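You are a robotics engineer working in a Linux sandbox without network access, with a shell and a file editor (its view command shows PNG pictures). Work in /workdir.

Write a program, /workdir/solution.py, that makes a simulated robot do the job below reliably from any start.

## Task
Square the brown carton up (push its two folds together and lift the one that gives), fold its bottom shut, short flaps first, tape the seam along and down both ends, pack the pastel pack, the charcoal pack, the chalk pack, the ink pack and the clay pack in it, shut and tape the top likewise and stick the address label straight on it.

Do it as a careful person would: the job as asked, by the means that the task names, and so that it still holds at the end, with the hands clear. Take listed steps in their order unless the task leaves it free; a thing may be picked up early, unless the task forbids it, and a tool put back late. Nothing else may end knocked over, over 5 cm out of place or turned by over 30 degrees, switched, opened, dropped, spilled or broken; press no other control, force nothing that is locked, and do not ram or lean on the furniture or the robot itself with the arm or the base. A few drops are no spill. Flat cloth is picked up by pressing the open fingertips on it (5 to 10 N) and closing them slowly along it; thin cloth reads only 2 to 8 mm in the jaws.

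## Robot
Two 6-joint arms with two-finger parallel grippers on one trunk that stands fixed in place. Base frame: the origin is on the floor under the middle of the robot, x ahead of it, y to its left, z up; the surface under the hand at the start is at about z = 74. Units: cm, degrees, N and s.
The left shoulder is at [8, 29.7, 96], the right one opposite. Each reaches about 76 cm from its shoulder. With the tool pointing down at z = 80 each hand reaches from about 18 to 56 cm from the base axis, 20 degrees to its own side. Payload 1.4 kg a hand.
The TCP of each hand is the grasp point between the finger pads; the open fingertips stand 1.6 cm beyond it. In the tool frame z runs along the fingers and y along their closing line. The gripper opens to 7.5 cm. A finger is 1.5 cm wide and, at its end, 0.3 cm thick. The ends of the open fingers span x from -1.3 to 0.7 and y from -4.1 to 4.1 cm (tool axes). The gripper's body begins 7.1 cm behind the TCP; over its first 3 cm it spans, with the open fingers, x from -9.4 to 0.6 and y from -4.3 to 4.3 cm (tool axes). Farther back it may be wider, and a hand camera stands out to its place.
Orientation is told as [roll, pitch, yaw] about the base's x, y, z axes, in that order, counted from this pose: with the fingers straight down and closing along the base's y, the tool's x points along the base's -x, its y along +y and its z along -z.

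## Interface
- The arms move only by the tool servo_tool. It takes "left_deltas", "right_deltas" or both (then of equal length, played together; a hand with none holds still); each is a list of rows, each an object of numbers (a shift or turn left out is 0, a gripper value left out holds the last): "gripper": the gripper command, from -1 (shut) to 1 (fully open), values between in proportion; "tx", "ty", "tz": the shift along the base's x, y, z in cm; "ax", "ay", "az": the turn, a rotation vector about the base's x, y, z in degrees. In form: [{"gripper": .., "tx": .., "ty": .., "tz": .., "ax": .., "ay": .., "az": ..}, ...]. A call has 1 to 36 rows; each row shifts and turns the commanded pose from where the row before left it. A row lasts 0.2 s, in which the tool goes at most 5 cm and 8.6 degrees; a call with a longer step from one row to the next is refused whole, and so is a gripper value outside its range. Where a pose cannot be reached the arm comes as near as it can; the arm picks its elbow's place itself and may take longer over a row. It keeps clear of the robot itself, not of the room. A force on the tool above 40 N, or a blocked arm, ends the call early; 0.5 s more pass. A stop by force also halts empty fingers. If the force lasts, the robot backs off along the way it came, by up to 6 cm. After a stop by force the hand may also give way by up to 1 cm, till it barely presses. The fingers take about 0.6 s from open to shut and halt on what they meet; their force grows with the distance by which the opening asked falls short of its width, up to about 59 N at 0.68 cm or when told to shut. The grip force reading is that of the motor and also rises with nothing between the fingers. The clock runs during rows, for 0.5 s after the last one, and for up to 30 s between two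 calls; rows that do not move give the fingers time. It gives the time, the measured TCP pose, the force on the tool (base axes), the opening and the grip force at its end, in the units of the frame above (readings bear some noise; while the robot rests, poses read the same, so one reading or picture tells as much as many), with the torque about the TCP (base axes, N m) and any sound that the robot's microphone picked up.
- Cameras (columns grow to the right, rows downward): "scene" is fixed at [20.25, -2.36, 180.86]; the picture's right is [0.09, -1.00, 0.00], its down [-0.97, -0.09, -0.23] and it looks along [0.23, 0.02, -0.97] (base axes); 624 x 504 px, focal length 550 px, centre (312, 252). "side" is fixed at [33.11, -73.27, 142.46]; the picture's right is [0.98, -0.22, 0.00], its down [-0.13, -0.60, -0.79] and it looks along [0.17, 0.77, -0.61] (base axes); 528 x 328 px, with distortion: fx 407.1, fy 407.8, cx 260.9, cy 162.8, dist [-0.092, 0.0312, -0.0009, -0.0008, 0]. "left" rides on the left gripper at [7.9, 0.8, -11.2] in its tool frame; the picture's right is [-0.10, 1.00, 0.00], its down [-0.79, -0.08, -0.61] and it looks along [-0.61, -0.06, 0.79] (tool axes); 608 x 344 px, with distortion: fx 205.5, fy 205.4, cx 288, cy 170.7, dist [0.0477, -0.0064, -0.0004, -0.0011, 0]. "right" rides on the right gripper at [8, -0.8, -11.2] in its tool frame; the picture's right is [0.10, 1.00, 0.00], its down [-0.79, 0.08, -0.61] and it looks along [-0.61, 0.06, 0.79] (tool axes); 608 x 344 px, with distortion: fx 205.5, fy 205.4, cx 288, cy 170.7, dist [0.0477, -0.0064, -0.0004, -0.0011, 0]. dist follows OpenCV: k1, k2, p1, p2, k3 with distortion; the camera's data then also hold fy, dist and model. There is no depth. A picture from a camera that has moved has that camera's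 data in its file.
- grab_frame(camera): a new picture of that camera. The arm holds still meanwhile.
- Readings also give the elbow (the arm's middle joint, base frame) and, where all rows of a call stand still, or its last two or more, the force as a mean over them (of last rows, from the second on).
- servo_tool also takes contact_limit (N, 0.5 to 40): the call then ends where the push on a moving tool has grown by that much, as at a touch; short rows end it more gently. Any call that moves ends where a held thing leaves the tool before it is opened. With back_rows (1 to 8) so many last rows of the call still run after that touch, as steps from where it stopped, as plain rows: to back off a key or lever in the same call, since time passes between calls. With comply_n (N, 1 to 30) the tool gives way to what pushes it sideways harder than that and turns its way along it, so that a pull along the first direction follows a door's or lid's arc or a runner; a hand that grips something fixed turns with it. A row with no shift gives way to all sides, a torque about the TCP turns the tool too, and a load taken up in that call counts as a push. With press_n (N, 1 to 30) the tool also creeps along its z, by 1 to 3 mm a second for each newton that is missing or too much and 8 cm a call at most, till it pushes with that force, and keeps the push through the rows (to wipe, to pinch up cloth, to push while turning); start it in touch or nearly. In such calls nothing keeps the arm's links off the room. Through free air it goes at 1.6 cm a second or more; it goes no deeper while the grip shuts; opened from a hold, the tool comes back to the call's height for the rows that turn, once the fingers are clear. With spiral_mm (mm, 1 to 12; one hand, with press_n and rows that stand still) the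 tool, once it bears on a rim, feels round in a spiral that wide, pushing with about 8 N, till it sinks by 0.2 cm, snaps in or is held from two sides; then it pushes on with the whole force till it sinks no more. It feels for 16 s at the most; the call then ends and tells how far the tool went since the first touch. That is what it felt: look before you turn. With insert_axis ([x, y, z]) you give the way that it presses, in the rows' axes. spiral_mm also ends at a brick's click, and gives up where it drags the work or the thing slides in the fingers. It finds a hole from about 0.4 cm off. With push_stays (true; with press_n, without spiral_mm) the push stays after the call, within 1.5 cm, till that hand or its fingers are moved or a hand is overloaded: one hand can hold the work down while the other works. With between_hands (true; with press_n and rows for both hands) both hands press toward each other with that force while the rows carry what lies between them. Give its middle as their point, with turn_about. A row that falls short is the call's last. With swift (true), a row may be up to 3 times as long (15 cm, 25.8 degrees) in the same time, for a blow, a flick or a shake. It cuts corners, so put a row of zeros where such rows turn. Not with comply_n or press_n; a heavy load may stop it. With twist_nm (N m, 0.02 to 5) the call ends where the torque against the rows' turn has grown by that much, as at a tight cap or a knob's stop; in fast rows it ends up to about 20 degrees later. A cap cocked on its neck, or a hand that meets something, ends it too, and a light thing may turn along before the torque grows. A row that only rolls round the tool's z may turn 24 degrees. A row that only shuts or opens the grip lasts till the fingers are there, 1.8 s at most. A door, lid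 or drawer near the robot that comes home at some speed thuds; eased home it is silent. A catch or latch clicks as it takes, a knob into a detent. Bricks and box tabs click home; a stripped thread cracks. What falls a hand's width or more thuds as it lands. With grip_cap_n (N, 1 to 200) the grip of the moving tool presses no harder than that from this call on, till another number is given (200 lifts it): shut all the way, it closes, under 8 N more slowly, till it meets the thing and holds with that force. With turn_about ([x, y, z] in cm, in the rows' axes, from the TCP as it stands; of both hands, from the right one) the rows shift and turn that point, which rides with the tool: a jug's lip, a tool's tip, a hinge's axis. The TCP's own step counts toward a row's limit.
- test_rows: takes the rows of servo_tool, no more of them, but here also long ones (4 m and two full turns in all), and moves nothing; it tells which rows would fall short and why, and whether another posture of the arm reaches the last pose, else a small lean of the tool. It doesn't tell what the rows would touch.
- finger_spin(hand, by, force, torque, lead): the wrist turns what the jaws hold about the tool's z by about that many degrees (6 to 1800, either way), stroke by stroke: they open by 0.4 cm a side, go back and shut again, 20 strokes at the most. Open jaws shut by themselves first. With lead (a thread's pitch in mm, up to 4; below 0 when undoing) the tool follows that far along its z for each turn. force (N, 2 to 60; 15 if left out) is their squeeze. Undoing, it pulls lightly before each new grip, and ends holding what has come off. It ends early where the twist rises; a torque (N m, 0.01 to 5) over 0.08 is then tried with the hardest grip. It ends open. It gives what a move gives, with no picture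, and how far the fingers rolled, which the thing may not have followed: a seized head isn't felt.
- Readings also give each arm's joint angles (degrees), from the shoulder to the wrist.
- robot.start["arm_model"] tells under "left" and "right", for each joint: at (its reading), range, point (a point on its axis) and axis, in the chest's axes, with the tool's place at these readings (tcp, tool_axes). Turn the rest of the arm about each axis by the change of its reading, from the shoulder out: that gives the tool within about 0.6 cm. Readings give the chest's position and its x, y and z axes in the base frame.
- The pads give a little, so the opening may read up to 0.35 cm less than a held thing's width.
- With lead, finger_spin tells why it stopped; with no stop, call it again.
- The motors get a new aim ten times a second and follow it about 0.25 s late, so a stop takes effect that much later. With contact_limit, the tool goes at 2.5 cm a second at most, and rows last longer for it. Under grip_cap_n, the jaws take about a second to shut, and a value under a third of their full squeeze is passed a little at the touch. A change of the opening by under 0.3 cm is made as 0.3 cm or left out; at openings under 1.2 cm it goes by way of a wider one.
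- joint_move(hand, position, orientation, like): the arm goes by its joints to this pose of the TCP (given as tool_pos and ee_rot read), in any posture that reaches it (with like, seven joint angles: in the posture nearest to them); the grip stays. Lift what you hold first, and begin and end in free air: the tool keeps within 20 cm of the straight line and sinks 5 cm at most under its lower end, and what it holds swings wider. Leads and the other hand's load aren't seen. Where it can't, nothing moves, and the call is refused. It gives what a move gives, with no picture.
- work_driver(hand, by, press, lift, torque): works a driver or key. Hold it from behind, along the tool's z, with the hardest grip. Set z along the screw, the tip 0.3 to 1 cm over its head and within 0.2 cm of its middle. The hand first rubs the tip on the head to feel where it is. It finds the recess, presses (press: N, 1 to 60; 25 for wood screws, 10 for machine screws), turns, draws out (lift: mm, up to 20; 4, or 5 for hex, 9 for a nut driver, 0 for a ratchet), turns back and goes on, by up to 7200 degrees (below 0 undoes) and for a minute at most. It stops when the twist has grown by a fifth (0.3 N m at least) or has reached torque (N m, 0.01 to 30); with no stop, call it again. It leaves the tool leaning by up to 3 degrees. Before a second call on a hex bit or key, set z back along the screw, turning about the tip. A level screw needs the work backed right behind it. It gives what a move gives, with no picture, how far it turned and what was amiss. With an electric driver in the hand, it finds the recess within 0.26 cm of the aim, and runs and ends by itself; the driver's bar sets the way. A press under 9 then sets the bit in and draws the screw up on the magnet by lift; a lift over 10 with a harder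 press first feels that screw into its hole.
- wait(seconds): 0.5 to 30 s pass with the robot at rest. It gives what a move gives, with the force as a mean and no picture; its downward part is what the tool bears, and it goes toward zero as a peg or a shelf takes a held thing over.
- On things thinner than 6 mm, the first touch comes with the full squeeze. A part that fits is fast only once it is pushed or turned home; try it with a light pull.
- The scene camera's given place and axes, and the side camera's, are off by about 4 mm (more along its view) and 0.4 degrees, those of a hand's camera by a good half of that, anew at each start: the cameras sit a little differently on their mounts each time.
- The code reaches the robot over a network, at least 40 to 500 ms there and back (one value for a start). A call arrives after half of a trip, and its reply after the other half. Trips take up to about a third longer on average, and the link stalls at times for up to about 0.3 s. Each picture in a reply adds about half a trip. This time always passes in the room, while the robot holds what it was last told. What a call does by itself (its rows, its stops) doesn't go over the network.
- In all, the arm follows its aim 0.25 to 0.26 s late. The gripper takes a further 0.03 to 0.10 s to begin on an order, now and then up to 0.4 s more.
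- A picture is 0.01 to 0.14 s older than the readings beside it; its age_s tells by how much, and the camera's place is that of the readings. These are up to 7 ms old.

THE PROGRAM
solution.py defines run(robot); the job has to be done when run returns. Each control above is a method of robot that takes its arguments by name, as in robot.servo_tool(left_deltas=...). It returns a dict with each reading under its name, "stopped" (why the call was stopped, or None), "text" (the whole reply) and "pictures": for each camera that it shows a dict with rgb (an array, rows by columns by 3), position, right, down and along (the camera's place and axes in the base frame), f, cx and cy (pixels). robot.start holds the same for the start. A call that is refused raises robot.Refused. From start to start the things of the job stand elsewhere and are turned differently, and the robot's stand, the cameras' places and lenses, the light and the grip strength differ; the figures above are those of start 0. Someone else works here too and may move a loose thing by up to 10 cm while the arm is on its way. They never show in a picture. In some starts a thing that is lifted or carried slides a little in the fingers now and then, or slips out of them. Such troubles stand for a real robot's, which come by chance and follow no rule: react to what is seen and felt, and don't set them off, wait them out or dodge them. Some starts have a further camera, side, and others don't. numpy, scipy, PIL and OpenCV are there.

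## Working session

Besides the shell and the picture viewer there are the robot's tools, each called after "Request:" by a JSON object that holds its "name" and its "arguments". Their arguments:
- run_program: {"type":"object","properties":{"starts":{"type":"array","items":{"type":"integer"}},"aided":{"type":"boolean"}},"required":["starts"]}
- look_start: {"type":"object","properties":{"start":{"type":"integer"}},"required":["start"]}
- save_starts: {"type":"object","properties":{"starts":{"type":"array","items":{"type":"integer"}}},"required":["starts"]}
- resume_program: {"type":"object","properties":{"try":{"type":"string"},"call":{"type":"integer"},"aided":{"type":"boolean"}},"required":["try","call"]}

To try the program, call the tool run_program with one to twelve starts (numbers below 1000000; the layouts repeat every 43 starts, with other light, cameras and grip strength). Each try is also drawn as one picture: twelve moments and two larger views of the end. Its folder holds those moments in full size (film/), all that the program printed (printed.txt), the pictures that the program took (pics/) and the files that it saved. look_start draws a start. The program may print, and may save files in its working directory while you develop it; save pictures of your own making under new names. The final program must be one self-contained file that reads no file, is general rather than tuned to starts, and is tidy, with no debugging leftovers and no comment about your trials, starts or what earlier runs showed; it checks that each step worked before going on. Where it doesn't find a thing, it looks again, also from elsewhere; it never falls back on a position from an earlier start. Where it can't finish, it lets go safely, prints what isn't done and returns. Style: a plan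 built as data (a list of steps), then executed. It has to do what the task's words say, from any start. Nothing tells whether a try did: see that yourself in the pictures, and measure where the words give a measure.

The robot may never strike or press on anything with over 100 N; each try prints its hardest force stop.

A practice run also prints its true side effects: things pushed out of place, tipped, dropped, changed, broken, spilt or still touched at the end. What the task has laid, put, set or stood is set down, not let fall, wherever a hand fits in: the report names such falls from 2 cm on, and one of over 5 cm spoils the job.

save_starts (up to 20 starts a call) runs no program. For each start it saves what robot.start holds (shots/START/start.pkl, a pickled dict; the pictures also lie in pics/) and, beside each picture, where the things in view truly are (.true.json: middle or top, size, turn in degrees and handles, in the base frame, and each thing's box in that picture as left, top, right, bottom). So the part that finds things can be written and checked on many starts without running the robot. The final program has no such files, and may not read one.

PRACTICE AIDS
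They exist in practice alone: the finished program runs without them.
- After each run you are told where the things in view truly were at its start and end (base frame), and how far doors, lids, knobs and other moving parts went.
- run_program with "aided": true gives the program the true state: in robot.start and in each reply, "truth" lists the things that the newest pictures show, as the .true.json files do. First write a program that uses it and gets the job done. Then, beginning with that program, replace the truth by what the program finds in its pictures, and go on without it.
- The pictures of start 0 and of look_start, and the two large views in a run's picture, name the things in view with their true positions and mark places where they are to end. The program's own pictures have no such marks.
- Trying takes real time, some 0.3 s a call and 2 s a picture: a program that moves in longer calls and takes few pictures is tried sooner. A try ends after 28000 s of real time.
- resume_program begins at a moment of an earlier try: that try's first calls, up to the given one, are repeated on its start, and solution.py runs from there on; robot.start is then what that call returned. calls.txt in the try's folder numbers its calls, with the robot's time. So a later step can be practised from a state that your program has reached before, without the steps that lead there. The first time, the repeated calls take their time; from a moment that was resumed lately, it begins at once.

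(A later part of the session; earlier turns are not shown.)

View /workdir/v/m.png

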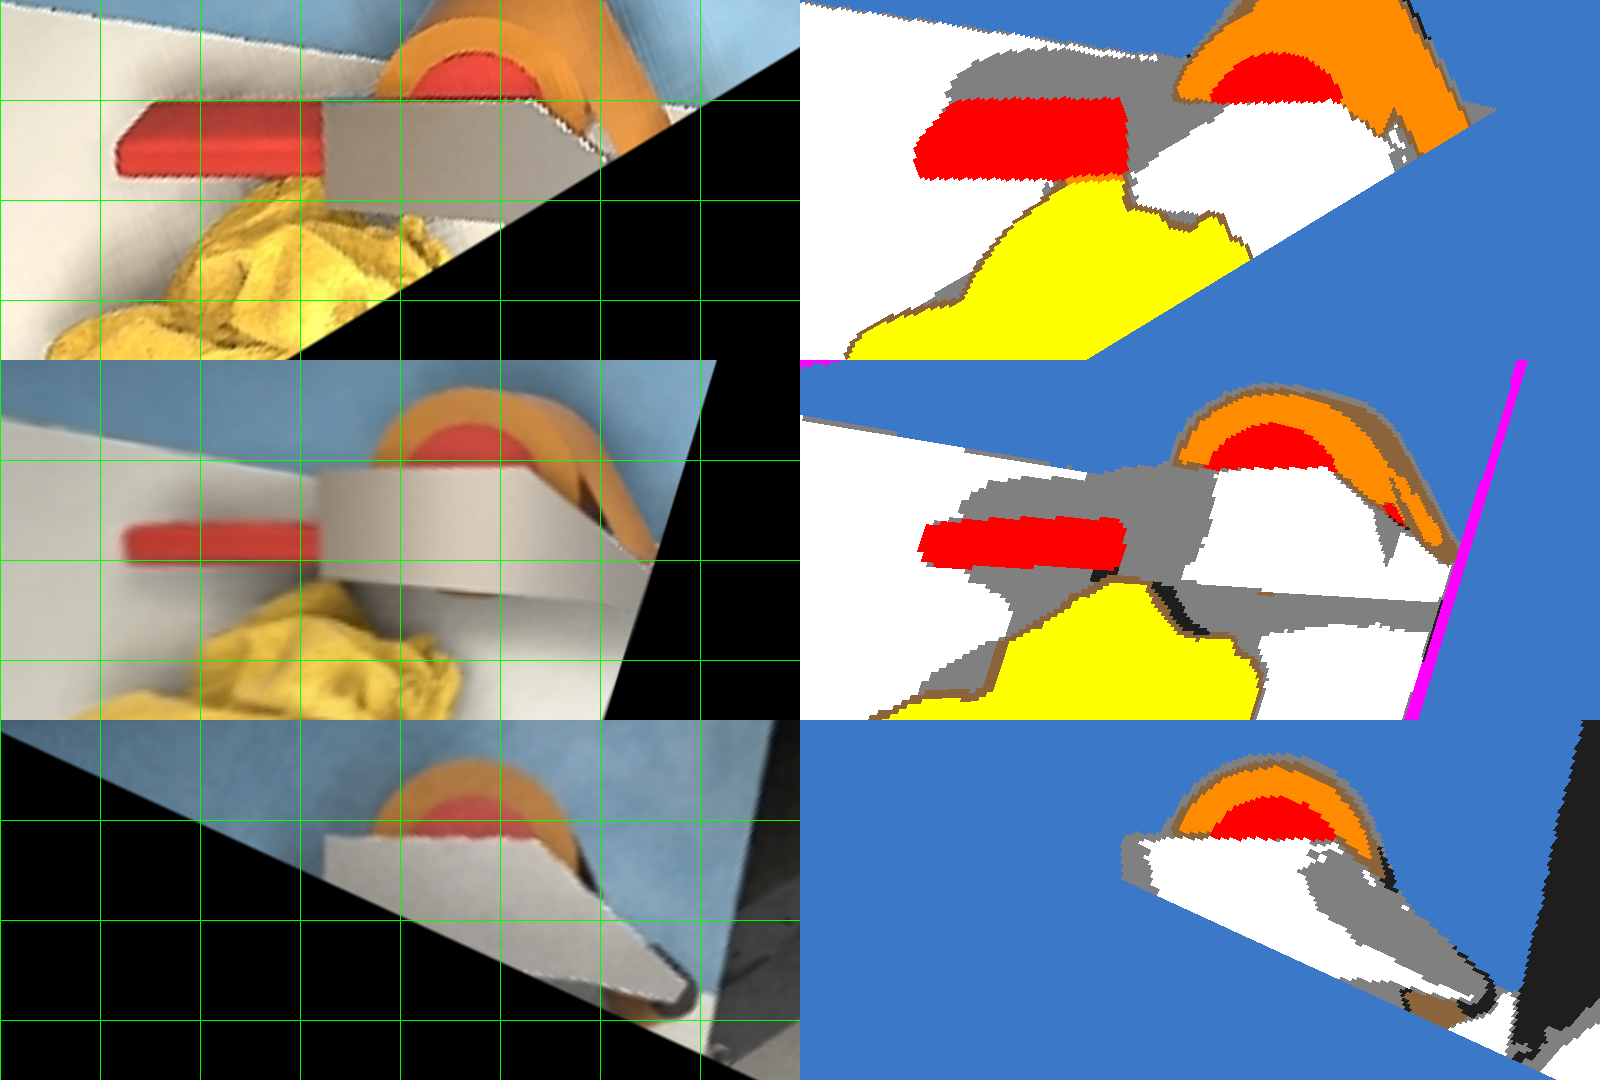

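```bash
cd /workdir; ls; wc -l parts/*; cat parts/p7*
```

```text
dev
mont.py
parts
parts_089
parts_094
parts_101
parts_117
parts_119
parts_122
parts_123
parts_124
parts_126
parts_134
parts_136
parts_137
parts_138
parts_139
pics
runs
shots
sol_135.py
sol_140.py
solution.py
st.py
start0
v
    98 parts/p0_head.py
   362 parts/p1_motion.py
   148 parts/p2_sight.py
   183 parts/p3_things.py
   225 parts/p4_job.py
   307 parts/p5_square.py
   312 parts/p6_flaps.py
   316 parts/p7_tape.py
   265 parts/p8_packs.py
   205 parts/p9_plan.py
  2421 total


# ---------------------------------------------------------------- the tape gun; a grasp is the hand's pose in the gun's axes

PLAIN = (vec(1.5, 0, -0.8), DOWN)
REVERSED = (vec(5, 0, -0.8), turn(Y, -25) @ np.diag([1.0, -1.0, -1.0]))
LEG_CONTRAST, SEAM_CONTRAST = 0.17, 0.07
GUN_BALLS = np.array([(*ROLL, 5.5), (23.3, -3, 1.3, 1.8), (23.3, -3, -1.3, 1.8), (19.5, 0, 0, 2.7)] + [(x, 0, 0, 1.5) for x in (-5, -2, 1, 4)])


def gun_grip(place, grasp, up=0):
    return compose((at_height(place, GUN_Z + up), turn(Z, place[2])), grasp)


def in_hand(grasp, points):
    return (points - grasp[0]) @ grasp[1]


def carrying(pose, grasp, weight=4.5, force=0 * Z):
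    """The aim that makes up for the gun's weight and pushes its roller with a force."""
    loads = ((GUN_WEIGHT_AT, weight * Z), (ROLLER, force))
    q = sum(inverse("right", *pushing("right", pose, in_hand(grasp, spot), load))[0] for spot, load in loads) - inverse("right", *pose)[0]
    return forward("right", np.clip(q, JOINT_LOW + 1, JOINT_HIGH - 1))[:2]


def gun_room(job, place, grasp):
    return job.room("right", [gun_grip(place, grasp, up) for up in (0, 8)], 6, ("table", "gun"))


def take_gun(job, grasp):
    for _ in range(3):
        known = job.places["gun"]
        job.travel("right", gun_grip(known, grasp, 6), width=6, hold=2)
        if not job.seek(job.view("right"), "gun"):
            job.seek(job.view(), "gun")
        if norm((job.places["gun"] - known)[:2]) < 2.5:
            break
    over, pose = (gun_grip(job.places["gun"], grasp, up) for up in (4, 0))
    if margin("right", over, pose) < 0:
        over, pose = (gun_grip((*job.places["gun"][:2], known[2]), grasp, up) for up in (4, 0))
    job.line("right", over, hold=1)
    job.settle("right", over[0], 0.3, 1)
    job.shift("right", -4 * Z, speed=1.5, hold=1)
    job.settle("right", pose[0], 0.25)
    job.grip("right", 0, grip_cap_n=200)
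    dbg(job, "gun taken", job.width("right"), "truth")
    if not 1.7 < job.width("right") < 2.7:
        raise Failed("the fingers missed the gun's handle")
    job.forget("gun")
    job.places.setdefault("gun home", job.places["gun"])
    job.grasp = grasp
    job.hold("right", "gun", np.c_[in_hand(grasp, GUN_BALLS[:, :3]), GUN_BALLS[:, 3]])
    job.line("right", *[carrying(shifted(pose, up * Z), grasp) for up in (2.5, 7)], speed=1.5)
    dbg(job, "lifted", "gun")


def put_gun(job, place):
    job.travel("right", carrying(gun_grip(place, job.grasp, 7), job.grasp))
    job.line("right", carrying(gun_grip(place, job.grasp, 2.5), job.grasp), speed=1.5)
    job.line("right", gun_grip(place, job.grasp, 0.2), speed=0.6, hold=1)
    job.grip("right", 6)
    job.hold("right", None)
    job.note("gun", place)
    job.line("right", gun_grip(place, job.grasp, 7))


def choose_gun_place(job):
    """A place beside the work where the gun lies turned so far that the hand can take it either way round."""
    def cost(place):
        centres = on(place, GUN_BALLS[:, :3], GUN_Z)
        gap = min((block_distance(job.solids[name], centres) - GUN_BALLS[:, 3]).min() for name in ("cloth", "feeder"))
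        gap = min(gap, (norm(centres[:, :2] - job.work) - GUN_BALLS[:, 3]).min() - 16, centres[0, 0] - job.front - 4, place[0] - job.front,
                  *[(block_distance(solid, centres) - GUN_BALLS[:, 3]).min() - 2.5 for solid in in_the_way])
        return 0.1 * norm((place - job.places["gun"]) * (1, 1, 0.3)) + 3 * max(0, 3 - gap)

    def strain(place):
        rooms = [gun_room(job, place, grasp) for grasp in (PLAIN, REVERSED)]
        return sum(0.5 * max(0, 14 - joints) + 3 * max(0, 1.5 - gap) for joints, gap in rooms)

    flat = choose_flat_place(job, "gun")
    in_the_way = (job.solids["carton"], standing(flat, (37.5, 25, 1.2)), standing(flat, (41, 14, 6)), block(lying_spot(job) - 6 * Y, (12.5, 12, 16)))
    return cheapest([vec(x, y, yaw) for x in range(20, 54, 2) for y in range(-52, -24, 2) for yaw in range(25, 95, 7)], cost, strain)


def fetch_gun(job, grasp):
    """Takes the gun. Where it lies wrongly for this grasp, it is first laid at its rest with the other one."""
    place, spare = job.find("gun"), PLAIN if grasp is REVERSED else REVERSED
    if gun_room(job, place, grasp)[0] < 0 < gun_room(job, place, spare)[0]:
        take_gun(job, spare)
        put_gun(job, job.places["gun rest"])
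    take_gun(job, grasp)


def turn_gun(job):
    """Lays the gun so that the hand can take it the way that taping needs."""
    job.places["gun rest"] = choose_gun_place(job)
    fetch_gun(job, PLAIN)
    put_gun(job, job.places["gun rest"])


def return_gun(job):
    home = job.places["gun home"]
    fetch_gun(job, PLAIN)
    put_gun(job, home)
    job.park("right")
    error = job.find("gun") - home
    if norm(error[:2]) > 3 or abs(wrap(error[2])) > 15:
        raise Failed("the gun is not back at its place")


def seam_pose(job, up, s=7.8):
    along = axes(job.places["carton"])[0]
    return placing(FACE, at_height(job.places["carton"], job.crease + LID + up) + s * along, frame(-sin(40) * along - cos(40) * Z, along))


def hold_seam(job):
    """Presses both long flaps flat with the open fingers of the left hand."""
    for _ in range(3):
        job.travel("left", seam_pose(job, 8), width=OPEN, hold=1)
        if not job.moved("carton"):
            break
    if astray(job.places["carton"][:3], vec(*job.work, TAPING_YAW)) > 2.2:
        raise Failed("the carton has been moved")
    job.line("left", seam_pose(job, 4.5), hold=1)
    job.settle("left", seam_pose(job, 4.5)[0])
    correction, force = 0 * Z, 10 if job.flaps["near"] == 90 else 17
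    for up, share, width in ((3, 0.3, OPEN), (2, 0.55, OPEN), (1, 0.77, OPEN), (0.3, 1, OPEN), (0, 1, 6.2), (0, 1, 5)):
        job.line("left", pushing("left", shifted(seam_pose(job, up), correction), FACE, -share * force * Z), width=width, speed=1)
        error = job.pose("left")[0] - seam_pose(job, up)[0]
        correction -= 0.6 * error * (1, 1, 0)
        dbg(job, "seam", error @ np.array([*axes(job.places["carton"]), Z]).T, "truth")
        if norm(error[:2]) > 3 or up + error[2] < -1.5:
            raise Failed("the fingers slid off the long flaps")
    gap = on(job.places["carton"], [(s, b, LID) for s in (-3.4, 0) for b in (-4.5, 4.5)], job.crease)
    inside, count = job.view().share([gap], "mat", "green", "blue", "red")
    dbg(job, "lid", 100 * inside, count)
    if error[2] > 1.5 or count > 200 and inside > 0.15:
        raise Failed("a long flap stayed open", back=2)


def find_held_gun(view, gun, along, across):
    """How far across the roller is seen from where a pose of the gun puts it."""
    def placed(values, points):
        return gun[0] + gun[1] @ ROLL + values[0] * along + values[1] * across + (points - ROLL) @ (turn(along, values[2]) @ gun[1]).T

    face = 2.5 * np.sign((view.origin - gun[0]) @ gun[1][:, 2])
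    hub, roll, roller = disc(ROLL, 3.6, face, face), disc(ROLL, 5.3, -2.4, 2.4), disc(ROLLER, 1.2, face, face)
    layers = [(lambda values: [placed(values, hub)], view.weights(-1, red=1)),
              (lambda values: [placed(values, roll)], view.weights(red=0.5, orange=1, yellow=1, mat=-1)),
              (lambda values: [placed(values, roller)], view.weights(-1, dark=1, grey=0.5, orange=0))]
    best = view.fit(layers, [(s, b, 0) for s in (-2, 0, 2) for b in (-2, 0, 2)], (1, 1, 3), lambda values: 2 * values[2] ** 2)
    share, count = view.share([placed(best, roll)], "red", "orange", "yellow")
    dbg(view, best, share, count)
    return (placed(best, ROLLER) - placed(0 * best, ROLLER)) @ across if share > 0.4 and count > 250 else None


class Roller:
    """Guides the gun's roller in the plane of the seam: s along it from the carton's middle, up from the lid.

    The gun's weight makes it hang towards the robot: by the lag, which the joints read, and by an offset, which they do not.
    """

    def __init__(self, job):
        self.job, self.lag, self.offset = job, 0, -0.7
        self.origin = at_height(job.places["carton"], job.crease + LID)
        self.along, self.across = axes(job.places["carton"])

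    def sight(self, trust):
        """Looks how far to the side the gun hangs in the hand, and tells whether it was seen."""
        seen = find_held_gun(self.job.view(), compose(self.job.pose("right"), undo(REVERSED)), self.along, self.across)
        dbg(self.job, "sight", seen, self.offset)
        if seen is not None:
            self.offset += trust * (np.clip(seen, -3.5, 2) - self.offset)
        return seen is not None

    def aim(self, s, up, tilt, ahead=0, lift=0):
        """The hand's aim; the gun is held a little steeper where the wrist would meet the robot's body."""
        point = self.origin + s * self.along + up * Z + (0.6 * self.lag - self.offset) * self.across
        for steep in range(0, 9):
            gun = placing(ROLLER, point, frame(-self.across, -cos(tilt + steep) * self.along - sin(tilt + steep) * Z))
            aim = carrying(compose(gun, REVERSED), REVERSED, 2.5, ahead * self.along + lift * Z)
            if body_gap("right", told("right", *aim, self.job.errors["right"]), hand_balls(2)) > 1.4:
                break
        return aim

    def go(self, *steps, speed=0.8):
        """Goes through steps of (s, up, the gun's tilt, force ahead, force up), and tells where the roller is."""
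        self.job.line("right", *[self.aim(*step) for step in steps], speed=speed, spin=4)
        at = self.job.spot("right", in_hand(REVERSED, ROLLER)) - self.origin
        dbg(self.job, "roller", vec(*steps[-1]), vec(at @ self.along, at[2], at @ self.across), self.lag, None, "roller")
        if abs(at @ self.along - steps[-1][0]) < 2:
            self.lag = np.clip(0.6 * self.lag - self.offset - at @ self.across, -4, 4)
        return at @ self.along, at[2]


def tape_up_first_end(job, roller):
    """Rolls up the far end wall and over its edge. Where no tape is heard to run, it starts again a little to one side."""
    job.travel("right", roller.aim(-17, 6, 45), hold=2)
    place = job.places["carton"]
    if job.moved("carton", 2.2):
        raise Failed("the carton has been moved")
    job.note("carton", place)
    if not roller.sight(0.8) and not roller.sight(0.8):
        raise Failed("the gun is not seen in the hand")
    roller.go((-16.5, 5, 60), (-15.5, 3.5, 76), speed=2)
    roller.go((-16, -2.5, 76), speed=2)
    roller.offset += 0.7 * (job.crease == UPRIGHT)
    low = -8.7 - roller.go((-15.7, -2.5, 76))[1]
    for roller.offset, last in zip(roller.offset + vec(0, -1.3, 1.3, 0), (False, False, False, True)):
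        roller.go((-15.7, -2.5, 76), (-15.5, low, 76))
        wall, up = roller.go((-12.6, low, 76, 3), (-12.6, low, 76, 7))
        job.sounds, roller.lag = "", roller.lag - 0.8
        for height in np.arange(up + 2, 8, 1.2):
            s, up = roller.go((wall, height, np.interp(up, (-4, 0), (76, 71)), 6 if up < -1.5 else 4.5, 3))
            if s > wall + 1 or not last and up > -1.8 and "rip" not in job.sounds:
                break
        if s > wall + 1:
            break
    job.sounds, roller.origin = "", roller.origin + np.clip(up - 2.2, 0, 4) * Z
    roller.go((wall + 2, 1.7, 69), (wall + 2, 1.2, 69, 0, -5))
    for s in np.linspace(wall + 2, -4.6, 4)[1:]:
        if roller.go((s, 1.2, 69, 0.5, -5))[0] < s - 3:
            raise Failed("the roller did not get over the first edge")
    if "snap" in job.sounds or "rip" not in job.sounds:
        raise Failed("the tape does not run")


def anchor_pose(job, up, aside=4.2):
    return placing(TIP, on(job.places["carton"], (-3, -aside, 0.4 + up), job.crease + LID), leaning(268, 62, 0))


def tape_down_second_end(job, roller):
    job.line("left", seam_pose(job, 0.5, 9.3), seam_pose(job, 3, 11), seam_pose(job, 4, 15), speed=1.5)
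    job.shift("left", vec(3, 14, 0))
    for s in (-1, 2.5, 6):
        roller.go((s, 1.2, 60 - 2 * s, 0.5, -5))
        roller.sight(0.4)
    job.travel("left", anchor_pose(job, 3), width=3, hold=1)
    job.settle("left", anchor_pose(job, 3)[0], 0.3, 1)
    job.line("left", anchor_pose(job, 0), pushing("left", anchor_pose(job, 0), TIP, -18 * Z), speed=0.9)
    edge, level = roller.go((7, 1.2, 38, 0, -5))
    for goal in np.arange(7.8, 17, 0.8):
        s, up = roller.go((goal, 1.2, 38, 0, -5))
        if up < level - 1:
            break
        if up > level - 0.4:
            edge = s
    for up in (-0.7, 0, 0.7):
        if roller.go((edge + 1.6, level + up, 38))[1] > level - 2.8:
            break
    for up, force in ((-2.1, 4), (-2.1, 9), (-3.5, 10), (-5.2, 10), (-6.8, 10)):
        if roller.go((edge + 0.9, level + up, 38, -force))[1] > level - 0.8:
            raise Failed("the roller slipped back over the edge")
    roller.go((edge + 0.9, -5.5, 55, -7))
    roller.go((edge + 2.5, -5, 57))
    dbg(job, "cut", "truth")
    job.line("left", anchor_pose(job, 0), anchor_pose(job, 3, 7.5), speed=2)
    dbg(job, "anchor off", "truth")
    job.travel("left", ASIDE)
    dbg(job, "aside", "truth")
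    roller.go((edge + 3, 7, 55), (edge - 2, 11, 52), speed=2)
    dbg(job, "gun off", "truth")


def tape(job):
    steer(job, TAPING_YAW + 2)
    fetch_gun(job, REVERSED)
    job.find("carton")
    hold_seam(job)
    flaps, job.flaps = job.flaps, dict.fromkeys(FLAPS, 90)
    job.note("carton", job.places["carton"])
    job.moved("carton")
    roller = Roller(job)
    try:
        tape_up_first_end(job, roller)
    except Failed:
        job.flaps = flaps
        raise
    tape_down_second_end(job, roller)
    put_gun(job, job.places["gun rest"])
    job.find("carton")


def contrast(view, centre, along, across):
    """How much more orange, and how much glossier, a spot is than the card on both sides of it; nothing is known of a hidden spot."""
    tones = []
    for aside in (0, -5, 5):
        seen = view.outline([centre + aside * across + np.array([(0.6 * a * along + b * across) for a in (-1, 1) for b in (-1, 1)])]) > 0
        seen &= view.colours != HIDDEN
        tones.append(np.log(np.median(view.rgb[seen], 0) + 4) if seen.sum() > 5 else np.full(3, np.nan))
    red, _, blue = tones[0] - (tones[1] + tones[2]) / 2
    return red - blue, red


def tape_leg(job, hand):
    """The contrasts down a hand's end of the carton, seen with that hand's camera."""
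    place = job.places["carton"]
    along, across = axes(place)
    job.travel(hand, Clamp(job, job.crease + 2, 56, 0, 0).pose(hand, place, 4), width=0, hold=1)
    view, edge = job.view(hand), at_height(place, job.crease + LID) + SIDE[hand] * HALF_LONG * along
    dbg(job, hand, vec(*[100 * max(contrast(view, edge - down * Z, Z, across)) for down in range(1, 10)]).round())
    return vec(*[contrast(view, edge - down * Z, Z, across) for down in (1.5, 2.6, 3.7)])


def check_tape(job, yaw):
    """Turns the carton to the hands, and looks down both its ends and along the seam."""
    steer(job, yaw)
    bare = {f"{hand} end": tape_leg(job, hand).max(1) < LEG_CONTRAST for hand in SIDE}
    view, (along, across), top = job.view(), axes(job.places["carton"]), at_height(job.places["carton"], job.crease + LID)
    bare["seam"] = np.max([contrast(view, top + s * along, along, across) for s in range(-9, 10, 2)], 1) < SEAM_CONTRAST
    dbg(job, "tape", 100 * np.max([contrast(view, top + s * along, along, across) for s in range(-9, 10, 2)], 1))
    if bare["seam"].sum() > 6:
        job.flaps.update(near=53, far=53)
    for name, spots in bare.items():
        if spots.any():
            raise Failed(f"the tape does not cover the {name}", back=1)
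```

```bash
cd /workdir; cat dev/dv.py; cat dev/whole.py; cat dev/ed.py; cat parts/p9*
```

```text
"""dev layer: loads the parts into one namespace, adds logging, truth and checkpoints"""
import glob, pickle, os, sys, time
for _f in sorted(glob.glob('/workdir/parts/p*.py')): exec(compile(open(_f).read(),_f,'exec'),globals())
np.set_printoptions(precision=2,suppress=True,linewidth=220)
V=vec
class DRig(Job):
    def __init__(s,robot,n=0):
        Job.__init__(s,robot); s.n=n; s.truth={}; s.k=0; s.heed(robot.start); s.log=[]; s.tag=''
    def __getstate__(s): return {k:v for k,v in s.__dict__.items() if k!='robot'}
    def heed(s,r):
        for t in r.get('truth') or []: s.truth[t['name']]=t
        if r.get('pictures'):
            s.last={t['name']:t for t in r.get('truth') or []}; s.aided=bool(s.truth)
            if 'scene' in r['pictures'] and s.last:
                c,yaw,_,_=true_carton(s,s.last)
                if c is not None and yaw==yaw: s.true_box=V(*c[:2],yaw)
    def call(s,control,**kw):
        s.n+=1; r=Rig.call(s,control,**kw); s.heed(r)
        for l in r.get('text','').split('\n'):
            if any(w in l.lower() for w in ('sound','heard','micro')): print('   SOUND [%d]'%s.n,l[:200])
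        if control=='servo_tool' and 'out of reach' in r['text']: print('   !! [%d]'%s.n,[l[:200] for l in r['text'].split('\n') if 'out of reach' in l])
        elif r.get('stopped') and 'contact_limit' not in kw:
            print('   !! [%d]'%s.n,r['stopped'][:110])
            for h in SIDE: s.show(h)
        return r
    def route(s,h,goal,width):
        w=Rig.route(s,h,goal,width); q=np.array([np.interp(np.linspace(0,3,31),range(4),j) for j in w.T]).T; c=s.clearance(h,q,width)
        if c[3:-3].min()<2: print('   route',h,'[%d] clearance'%s.n,c[::3].round(1))
        return w
    def show(s,h,tag=''):
        p,R=s.pose(h); q,m=inverse(h,*s.aim[h])
        print(f"[{s.n}] {tag} {h[0]} t{s.reading['clock']} p{p.round(1)} e{(p-s.aim[h][0]).round(1)} r{turn_between(s.aim[h][1],R).round(0)} m{m:.0f} F{s.force(h)} w{s.width(h)}")
    def pic(s,cam,name=''):
        r=s.call('grab_frame',camera=cam); P=r['pictures'][cam]; s.k+=1; name=f'p{s.k:03d}_{name}_{cam}'
        cv2.imwrite(name+'.png',P['rgb'][:,:,::-1])
        pickle.dump(dict(P=P,r={k:v for k,v in s.reading.items() if k not in('pictures','arm_model')},truth=r.get('truth'),aim=dict(s.aim),errors=s.errors,places=dict(s.places),n=s.n),open(name+'.pkl','wb'))
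        return P
    def picture(s,camera): return s.pic(camera,s.tag)
    def save(s,name,extra=None):
        pickle.dump((s,extra),open(f'ck_{name}.pkl','wb')); print('CHECKPOINT',name,'call',s.n,'t',s.reading['clock'])
    def box(s,tag='',cam='scene'):
        r=s.call('grab_frame',camera=cam); T={t['name']:t for t in r['truth']}
        W={k:V(*T[n]['centre']) for k,n in (('f','brown carton'),('b','brown carton back wall'),('l','brown carton left wall'),('r','brown carton right wall')) if n in T}
        ax=[T[n]['axis'] for n in T if n.endswith('wall')]
        fl=' '.join('%s%s%d'%(k[13],k.split()[3][0],round(t['now'])) for k,t in sorted(T.items()) if k.endswith('flap') and abs(t['now'])>1.5)
        c=(W['f']+W['b'])/2 if 'f' in W and 'b' in W else (W['l']+W['r'])/2 if 'l' in W and 'r' in W else None
        yaw=T['brown carton']['yaw']%180 if 'brown carton' in T else None
        if tag is not None: print(tag,'c',None if c is None else c.round(1),'yaw',yaw,'axis',ax[:1],'shear',s.truth['brown carton left wall']['now'],fl,'F',s.force('left').round(),s.force('right').round())
        return c,yaw
    def world(s):
        for k,t in s.truth.items():
            if k.endswith('pack') or k in('red tape gun','label feeder'):
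                s.solids[k.split()[-2] if 'gun' not in k else 'gun']=block(t['centre'],V(*t['size'])/2,turn(Z,t['yaw']))
def old(robot,path):
    sys.path.insert(0,'/workdir/dev'); o=pickle.load(open('/workdir/runs/'+path,'rb'))
    s=DRig.__new__(DRig); s.robot=type('R',(),{'start':o.r}); Rig.__init__(s,s.robot); s.robot=robot; s.aim=dict(o.cmd); s.n=o.n; s.truth=o.truth; s.k=0; return s
def resume(robot,path):
    s,extra=pickle.load(open('/workdir/runs/'+path,'rb')); s.robot=robot; s.k=0; s.__dict__.setdefault('sounds',''); s.__dict__.setdefault('adrift',set()); s.__dict__.setdefault('loosened',False); s.__dict__.setdefault('off_across',0); s.solids.pop('mount',0); s.solids.pop('mast',0); s.solids.update(BODY); return s,extra
import contextlib, traceback
@contextlib.contextmanager
def logged():
    with open('log.txt','w',buffering=1) as f, contextlib.redirect_stdout(f):
        try: yield
        except Exception: traceback.print_exc(file=f)
def true_place(g,k):
    t=g.truth.get({'label':'address label','gun':'red tape gun','flat':'brown carton'}.get(k,k+' pack'))
    if t is None: return None
    if k=='gun': return V(*t['handles'][0][:2],t['yaw'])
    if k=='flat': return V(*(V(*t['centre'])+7.5*V(cos(t['yaw']),sin(t['yaw']),0))[:2],t['yaw']+180)
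    return V(*t['centre'][:2],t['yaw']+90)
def err(g,k,p=None):
    t=true_place(g,k); p=g.places.get(k) if p is None else p
    return None if t is None or p is None else V(*(p-t)[:2],wrap(p[2]-t[2],180)).round(1)
def true_carton(g,T):
    W={k:V(*T[n]['centre']) for k,n in (('f','brown carton'),('b','brown carton back wall'),('l','brown carton left wall'),('r','brown carton right wall')) if n in T}
    c=(W['f']+W['b'])/2 if 'f' in W and 'b' in W else (W['l']+W['r'])/2 if 'l' in W and 'r' in W else None
    sh=g.truth.get('brown carton left wall',{}).get('now',90); yaw=T['brown carton']['yaw']%180 if 'brown carton' in T else np.nan
    fl=' '.join('%s%s%d'%(k[13],k.split()[3][0],round(t['now'])) for k,t in sorted(T.items()) if k.endswith('flap') and abs(t['now'])>2.5)
    return c,yaw,sh,fl
class Stop(BaseException): pass
def go(g,first=0,until=99,patience=99):
    g.until,g.patience,g.troubles=until,patience,0
    try: print("UNDONE",execute(g,first))
    except Stop: pass
def fmt(a): return '%.1f'%a if isinstance(a,(float,np.floating)) else str(a.round(1)) if isinstance(a,np.ndarray) else str([fmt(x) for x in a]).replace("'",'') if isinstance(a,(list,tuple)) else str(a)
def dbg(g,*a):
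    if not isinstance(g,DRig): return
    if a[0]=='step': g.tag='s%02d'%a[1]; print('=====',a[1],PLAN[a[1]][0]); return
    if a[0]=='done':
        g.save('%02d'%a[1])
        if a[1]>=getattr(g,'until',99): raise Stop()
        return
    if a[0]=='trouble':
        t=traceback.extract_tb(sys.exc_info()[2]); print('TROUBLE [%d]'%g.n,type(sys.exc_info()[1]).__name__,' > '.join('%s:%d'%(f.name,f.lineno) for f in t[1:])); g.troubles=getattr(g,'troubles',0)+1
        if g.troubles>getattr(g,'patience',99): print(sys.exc_info()[1]); raise Stop()
        return
    key=a[-1] if isinstance(a[-1],str) and a[-1] in('truth','roller','pack','label','gun','slide') and len(a)>1 else None; s=' '.join(fmt(x) for x in (a[:-1] if key else a)); x=''
    try:
        if a[0] in('seek','seek near') and a[2] is not None:
            if a[1] in('carton','tube'):
                c,yaw,sh,fl=true_carton(g,g.last)
                if c is not None: x='err %s shear %d %s'%(fmt(V(*(a[2][:2]-c[:2]),wrap(a[2][2]-yaw,180))),sh,fl)
            elif a[1] in('label','gun','flat',*PACKS): x='err %s'%err(g,a[1],a[2])
        if key and g.aided:
            g.call('grab_frame',camera='right' if key in('roller','gun') else 'scene'); T=g.last
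            if key=='truth': c,yaw,sh,fl=true_carton(g,T); x='| c %s yaw %.0f shear %.0f %s'%(fmt(c),yaw,sh,fl)
            if key=='roller' and 'red tape gun' in T:
                p=g.true_box; t,B=axes(p); G=T['red tape gun']; H=V(*G['handles'][0])-V(*p[:2],g.crease+LID); d=V(*G['centre'])-V(*G['handles'][0])
                z=complex(d@t,d[2]); z=z/abs(z)*np.sqrt(max(9.51**2-(d@B)**2,1))*np.exp(1j*np.radians(18.9))*23.76/9.51
                x='| true '+fmt(V(H@t+z.real,H[2]+z.imag,H@B+2.5*d@B,np.degrees(np.angle(-z))-8.47))
            if key=='gun':
                G=T['red tape gun']; P=compose(g.pose('right'),undo(g.grasp)); H=(V(*G['handles'][0])-P[0])@P[1]; C=(V(*G['centre'])-P[0])@P[1]; x='| handle %s centre-handle %s'%(fmt(H),fmt(C-H))
            if key=='slide':
                g.call('grab_frame',camera='left'); t=g.truth[a[1]+' pack']; x='| %s yaw %d tilt %d'%(fmt(V(*t['centre'])),t['yaw']+90,t['tilt'])
            if key in('pack','label'):
                if key=='pack': g.call('grab_frame',camera='left')
                t=g.truth[a[1]+' pack' if key=='pack' else 'address label']; p=g.true_box; A,B=axes(p); d=V(*t['centre'])-V(*p[:2],0)
                x='| s %.1f b %.1f z %s yaw %d tilt %d'%(d@A,d@B,t['foot_top_z'],wrap(t['yaw']+90-p[2],180),t['tilt'])
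        if key=='roller': x+=' F '+fmt(g.force('right'))
    except Exception as e: x='?'+repr(e)
    print('[%d t%d]'%(g.n,g.reading['clock']),s,x)
del run
def run_plan(g,first=0,last=99):
    """dev executor: no retries, a checkpoint after each step"""
    for i,(words,step,*args) in list(enumerate(PLAN))[first:last+1]:
        g.tag='s%02d'%i; print('=====',i,words); step(g,*args); g.save('%02d'%i)
def auto(robot,run,ck):
    return resume(robot,'%s_%s/ck_%02d.pkl'%(run,os.path.basename(os.getcwd()).split('_')[1],ck))[0]
import sys; sys.path.insert(0,'/workdir/dev')
from dv import *
def run(robot):
    with logged():
        g=DRig(robot); go(g,0,patience=4)
def sub(f,a,b,c=1):
    import glob
    p=glob.glob('/workdir/parts/%s*.py'%f[:2])[0]; s=open(p).read(); assert s.count(a)>=1,(f,a); open(p,'w').write(s.replace(a,b) if c==0 else s.replace(a,b,c))


# ---------------------------------------------------------------- the label

LABEL_YAW, LABEL_ASIDE = 80, 2.8


def label_pose(edge, yaw, depth, pitch, skew):
    """The pose that holds a label so deep from the middle of its near edge, with the hand skewed in the label's plane."""
    ahead = turn(Z, yaw) @ X
    rotation = frame(cos(pitch) * ahead - sin(pitch) * Z, -Z) @ turn(Z, 90) @ turn(Y, skew)
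    return placing(0.8 * Z, edge + (depth - 0.8) * ahead, rotation)


def feeder_pose(place, depth, skew):
    return label_pose(on(place, (-LABEL[0] / 2, 0, 0), LABEL_Z), place[2], depth, 28, skew)


def choose_skew(job):
    """The hand's skew that leaves the arm the most room, at the feeder and over the carton."""
    def mark(skew):
        joints, gap = job.room("right", [feeder_pose(job.places["label"], depth, skew) for depth in (-2, 1.7)], 4.5, ("feeder",))
        over_lid = label_pose(on(job.places["carton"], (-LABEL[0] / 2, 0, 2), UPRIGHT), LABEL_YAW, 1.7, 30, skew)
        return min(joints, margin("right", over_lid), 12) + 3 * min(gap, 2) - 0.1 * abs(skew)

    return max(range(-35, 36, 5), key=mark)


def take_label(job):
    """Draws the label off its feeder by the end that stands over."""
    steer(job, LABEL_YAW, 1.8)
    job.find("label")
    for _ in range(3):
        place, job.skew = job.places["label"], choose_skew(job)
        before, at = (feeder_pose(place, depth, job.skew) for depth in (-2, 1.7))
        job.travel("right", before, width=4.5, hold=1)
        if not job.moved("label"):
            break
    job.settle("right", before[0])
    job.shift("right", at[0] - before[0], speed=1, hold=1)
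    job.settle("right", at[0])
    job.grip("right", 0, grip_cap_n=200)
    job.hold("right", "label", np.array([(x, 0, z, 1.5) for x in (-2.5, 2.5) for z in (3, 7, 10)]))
    job.line("right", shifted(at, 9 * (Z - axes(place)[0])), speed=1, hold=1)
    dbg(job, "label taken", job.skew, job.width("right"), "label")


def over_label(place, s, up, b=0):
    return placing(TIP, on(place, (s, b, up), UPRIGHT + LID), leaning(-60, 40))


def dab(job, place, s, b=0):
    """Presses a spot of the label with the left hand's fingertips."""
    pose = over_label(place, s, 0, b)
    job.line("left", over_label(place, s, 1.8, b), speed=1.5)
    job.line("left", pose, pushing("left", pose, TIP, -8 * Z), speed=1, hold=3)


def lay_label(job):
    """Lays the label along the lid, pins its free end and draws the right hand's fingers from under the other."""
    def held(s, up):
        return label_pose(on(place, (s, 0, up + 0.3), UPRIGHT + LID), place[2], 1.7, 30, job.skew)

    job.find("carton")
    for _ in range(3):
        carton = job.places["carton"]
        place = vec(*on(carton, (0, LABEL_ASIDE, 0))[:2], carton[2])
        job.travel("right", held(-3.5, 10), hold=1)
        if not job.moved("carton"):
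            break
    job.settle("right", held(-3.5, 10)[0])
    job.line("right", held(-3.5, 6.5), held(-5.2, 3.5), held(-5.7, 1.2), speed=1, hold=1)
    job.settle("right", held(-5.7, 1.2)[0], 0.3, 1)
    job.hold("right", None)
    view = job.view()
    seen = find_label(view, UPRIGHT + LID + 0.6, place)
    dbg(job, "label down", seen, place, "label")
    if seen is None and find_label(view, LABEL_Z, job.places["label"]) is not None:
        raise Failed("the label stayed on its feeder", back=1)
    if seen is not None and 4 < abs(wrap(seen[2] - place[2], 180)) < 25:
        place[2] -= wrap(seen[2] - place[2], 180)
        job.line("right", held(-5.7, 1.2), speed=1, spin=2, hold=1)
    job.travel("left", over_label(place, 4, 4), width=0, hold=1)
    dab(job, place, 4)
    job.line("right", held(-5.7, 1.8), width=1.6, hold=3)
    job.line("right", held(-8.5, 2.2), speed=0.6)
    job.line("right", held(-12.5, 3), held(-16, 6), speed=1.5)
    job.line("left", over_label(place, 4, 0), over_label(place, 4, 6))


def find_laid_label(job):
    job.park(*SIDE)
    carton = job.find("carton")
    for view in job.views("carton"):
        place = find_label(view, UPRIGHT + LID, carton)
        dbg(job, "label seen", place, carton, "label")
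        if place is not None:
            return vec(place[0], place[1], carton[2] + wrap(place[2] - carton[2], 180))
    raise Failed("the label is not to be seen on the lid")


def press_label(job):
    """Presses the label down all over, from its pinned end on, and looks whether it lies straight."""
    place = find_laid_label(job)
    job.travel("left", over_label(place, 2.5, 4), width=0, hold=1)
    for s, b in ((2.2, 0), (0, 0), (-2.2, 0), (-4.5, 0), (-4.5, 2.4), (0, 2.4), (4.5, 2.4), (4.5, -2.4), (0, -2.4), (-4.5, -2.4)):
        dab(job, place, s, b)
        job.line("left", over_label(place, s, 1.8, b))
    job.shift("left", 6 * Z)
    if abs(find_laid_label(job)[2] - job.places["carton"][2]) > 8:
        raise Failed("the label is askew")


# ---------------------------------------------------------------- the plan

PLAN = [
    ("look round", survey),
    *[(f"learn where the {hand} hand is", calibrate, hand) for hand in SIDE],
    ("clear the work place", clear_work_place),
    ("lay the gun ready", turn_gun),
    ("make room at the carton's left fold", clear_left_fold),
    ("square the carton up", square),
    ("stand it bottom up", stand_up),
    *[(f"fold the bottom's {name} short flap", fold_short, name) for name in ("right", "left")],
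    *[(f"fold the bottom's {name} long flap", fold_long, name) for name in ("far", "near")],
    ("tape the bottom", tape),
    ("check the bottom's tape", check_tape, 90),
    ("turn it over", turn_over),
    *[(f"pack the {name} pack", pack, name) for name in PACKS],
    *[(f"fold the top's {name} short flap", fold_short, name) for name in ("right", "left")],
    *[(f"fold the top's {name} long flap", fold_long, name) for name in ("far", "near")],
    ("tape the top", tape),
    ("check the top's tape", check_tape, LABEL_YAW),
    ("take the label", take_label),
    ("lay the label on", lay_label),
    ("press the label down", press_label),
    ("put the gun back", return_gun),
]


def withdraw(job, hand):
    """Draws a hand back along its fingers, and lifts it till it is clear of the carton."""
    lifts = [shifted(backed(job.aim[hand], 4), up * Z) for up in (5, 9, 13, 17)]
    centres, radii = arm_balls(hand, inverse(hand, *stacked(lifts))[0], np.vstack([hand_balls(job.width(hand)), job.load[hand]]))
    clear = (block_distance(job.solids.get("carton", job.solids["table"]), centres) - radii).min(-1) > 1
    job.line(hand, backed(job.aim[hand], 3), *lifts[:1 + np.r_[clear, True].argmax()], speed=2, may_stop=True)


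def let_go(job):
    """Eases every push, puts down what the hands carry, and draws them back."""
    job.follow({hand: [job.pose(hand)] for hand in SIDE}, speed=1.5, may_stop=True)
    job.anchors.clear()
    job.adrift.update(SIDE)
    for hand in SIDE:
        if job.width(hand) < 1 and job.held[hand] != "label":
            job.hold(hand, None)
        if job.width(hand) > 0.1 and not job.held[hand]:
            job.grip(hand, min(job.width(hand) + 2, OPEN))
        if norm(job.aim[hand][0] - PARKED[hand][0]) > 3:
            withdraw(job, hand)
    if job.held["right"] == "gun":
        put_gun(job, job.places["gun rest"])
    if job.held["left"]:
        put_pack_back(job)
    job.park(*SIDE)


def attempt(job, words, step, *arguments):
    """Runs a step. Where it goes wrong, it tells the trouble."""
    try:
        step(job, *arguments)
    except Exception as trouble:
        dbg(job, "trouble")
        print(f"Could not {words}: {trouble}")
        return trouble
    return None


def execute(job, number=0):
    """Goes through the plan, with three tries for each step. Tells what is not done."""
    tries, undone = [0] * len(PLAN), []
    while number < len(PLAN):
        dbg(job, "step", number)
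        job.failures = tries[number]
        trouble = attempt(job, *PLAN[number])
        if trouble is None:
            dbg(job, "done", number)
            number += 1
            continue
        for _ in range(2):
            if attempt(job, "let go", let_go) is None:
                break
        tries[number] += 1
        if tries[number] < 3:
            number -= getattr(trouble, "back", 0)
        else:
            last = number + 1 if PLAN[number][1] in (check_tape, return_gun) else len(PLAN) - ("gun home" in job.places)
            undone += [words for words, *_ in PLAN[number:last]]
            number = last
    return undone


def run(robot):
    undone = execute(Job(robot))
    print("Not done: " + "; ".join(undone) if undone else "The carton is packed, taped and labelled.")
```

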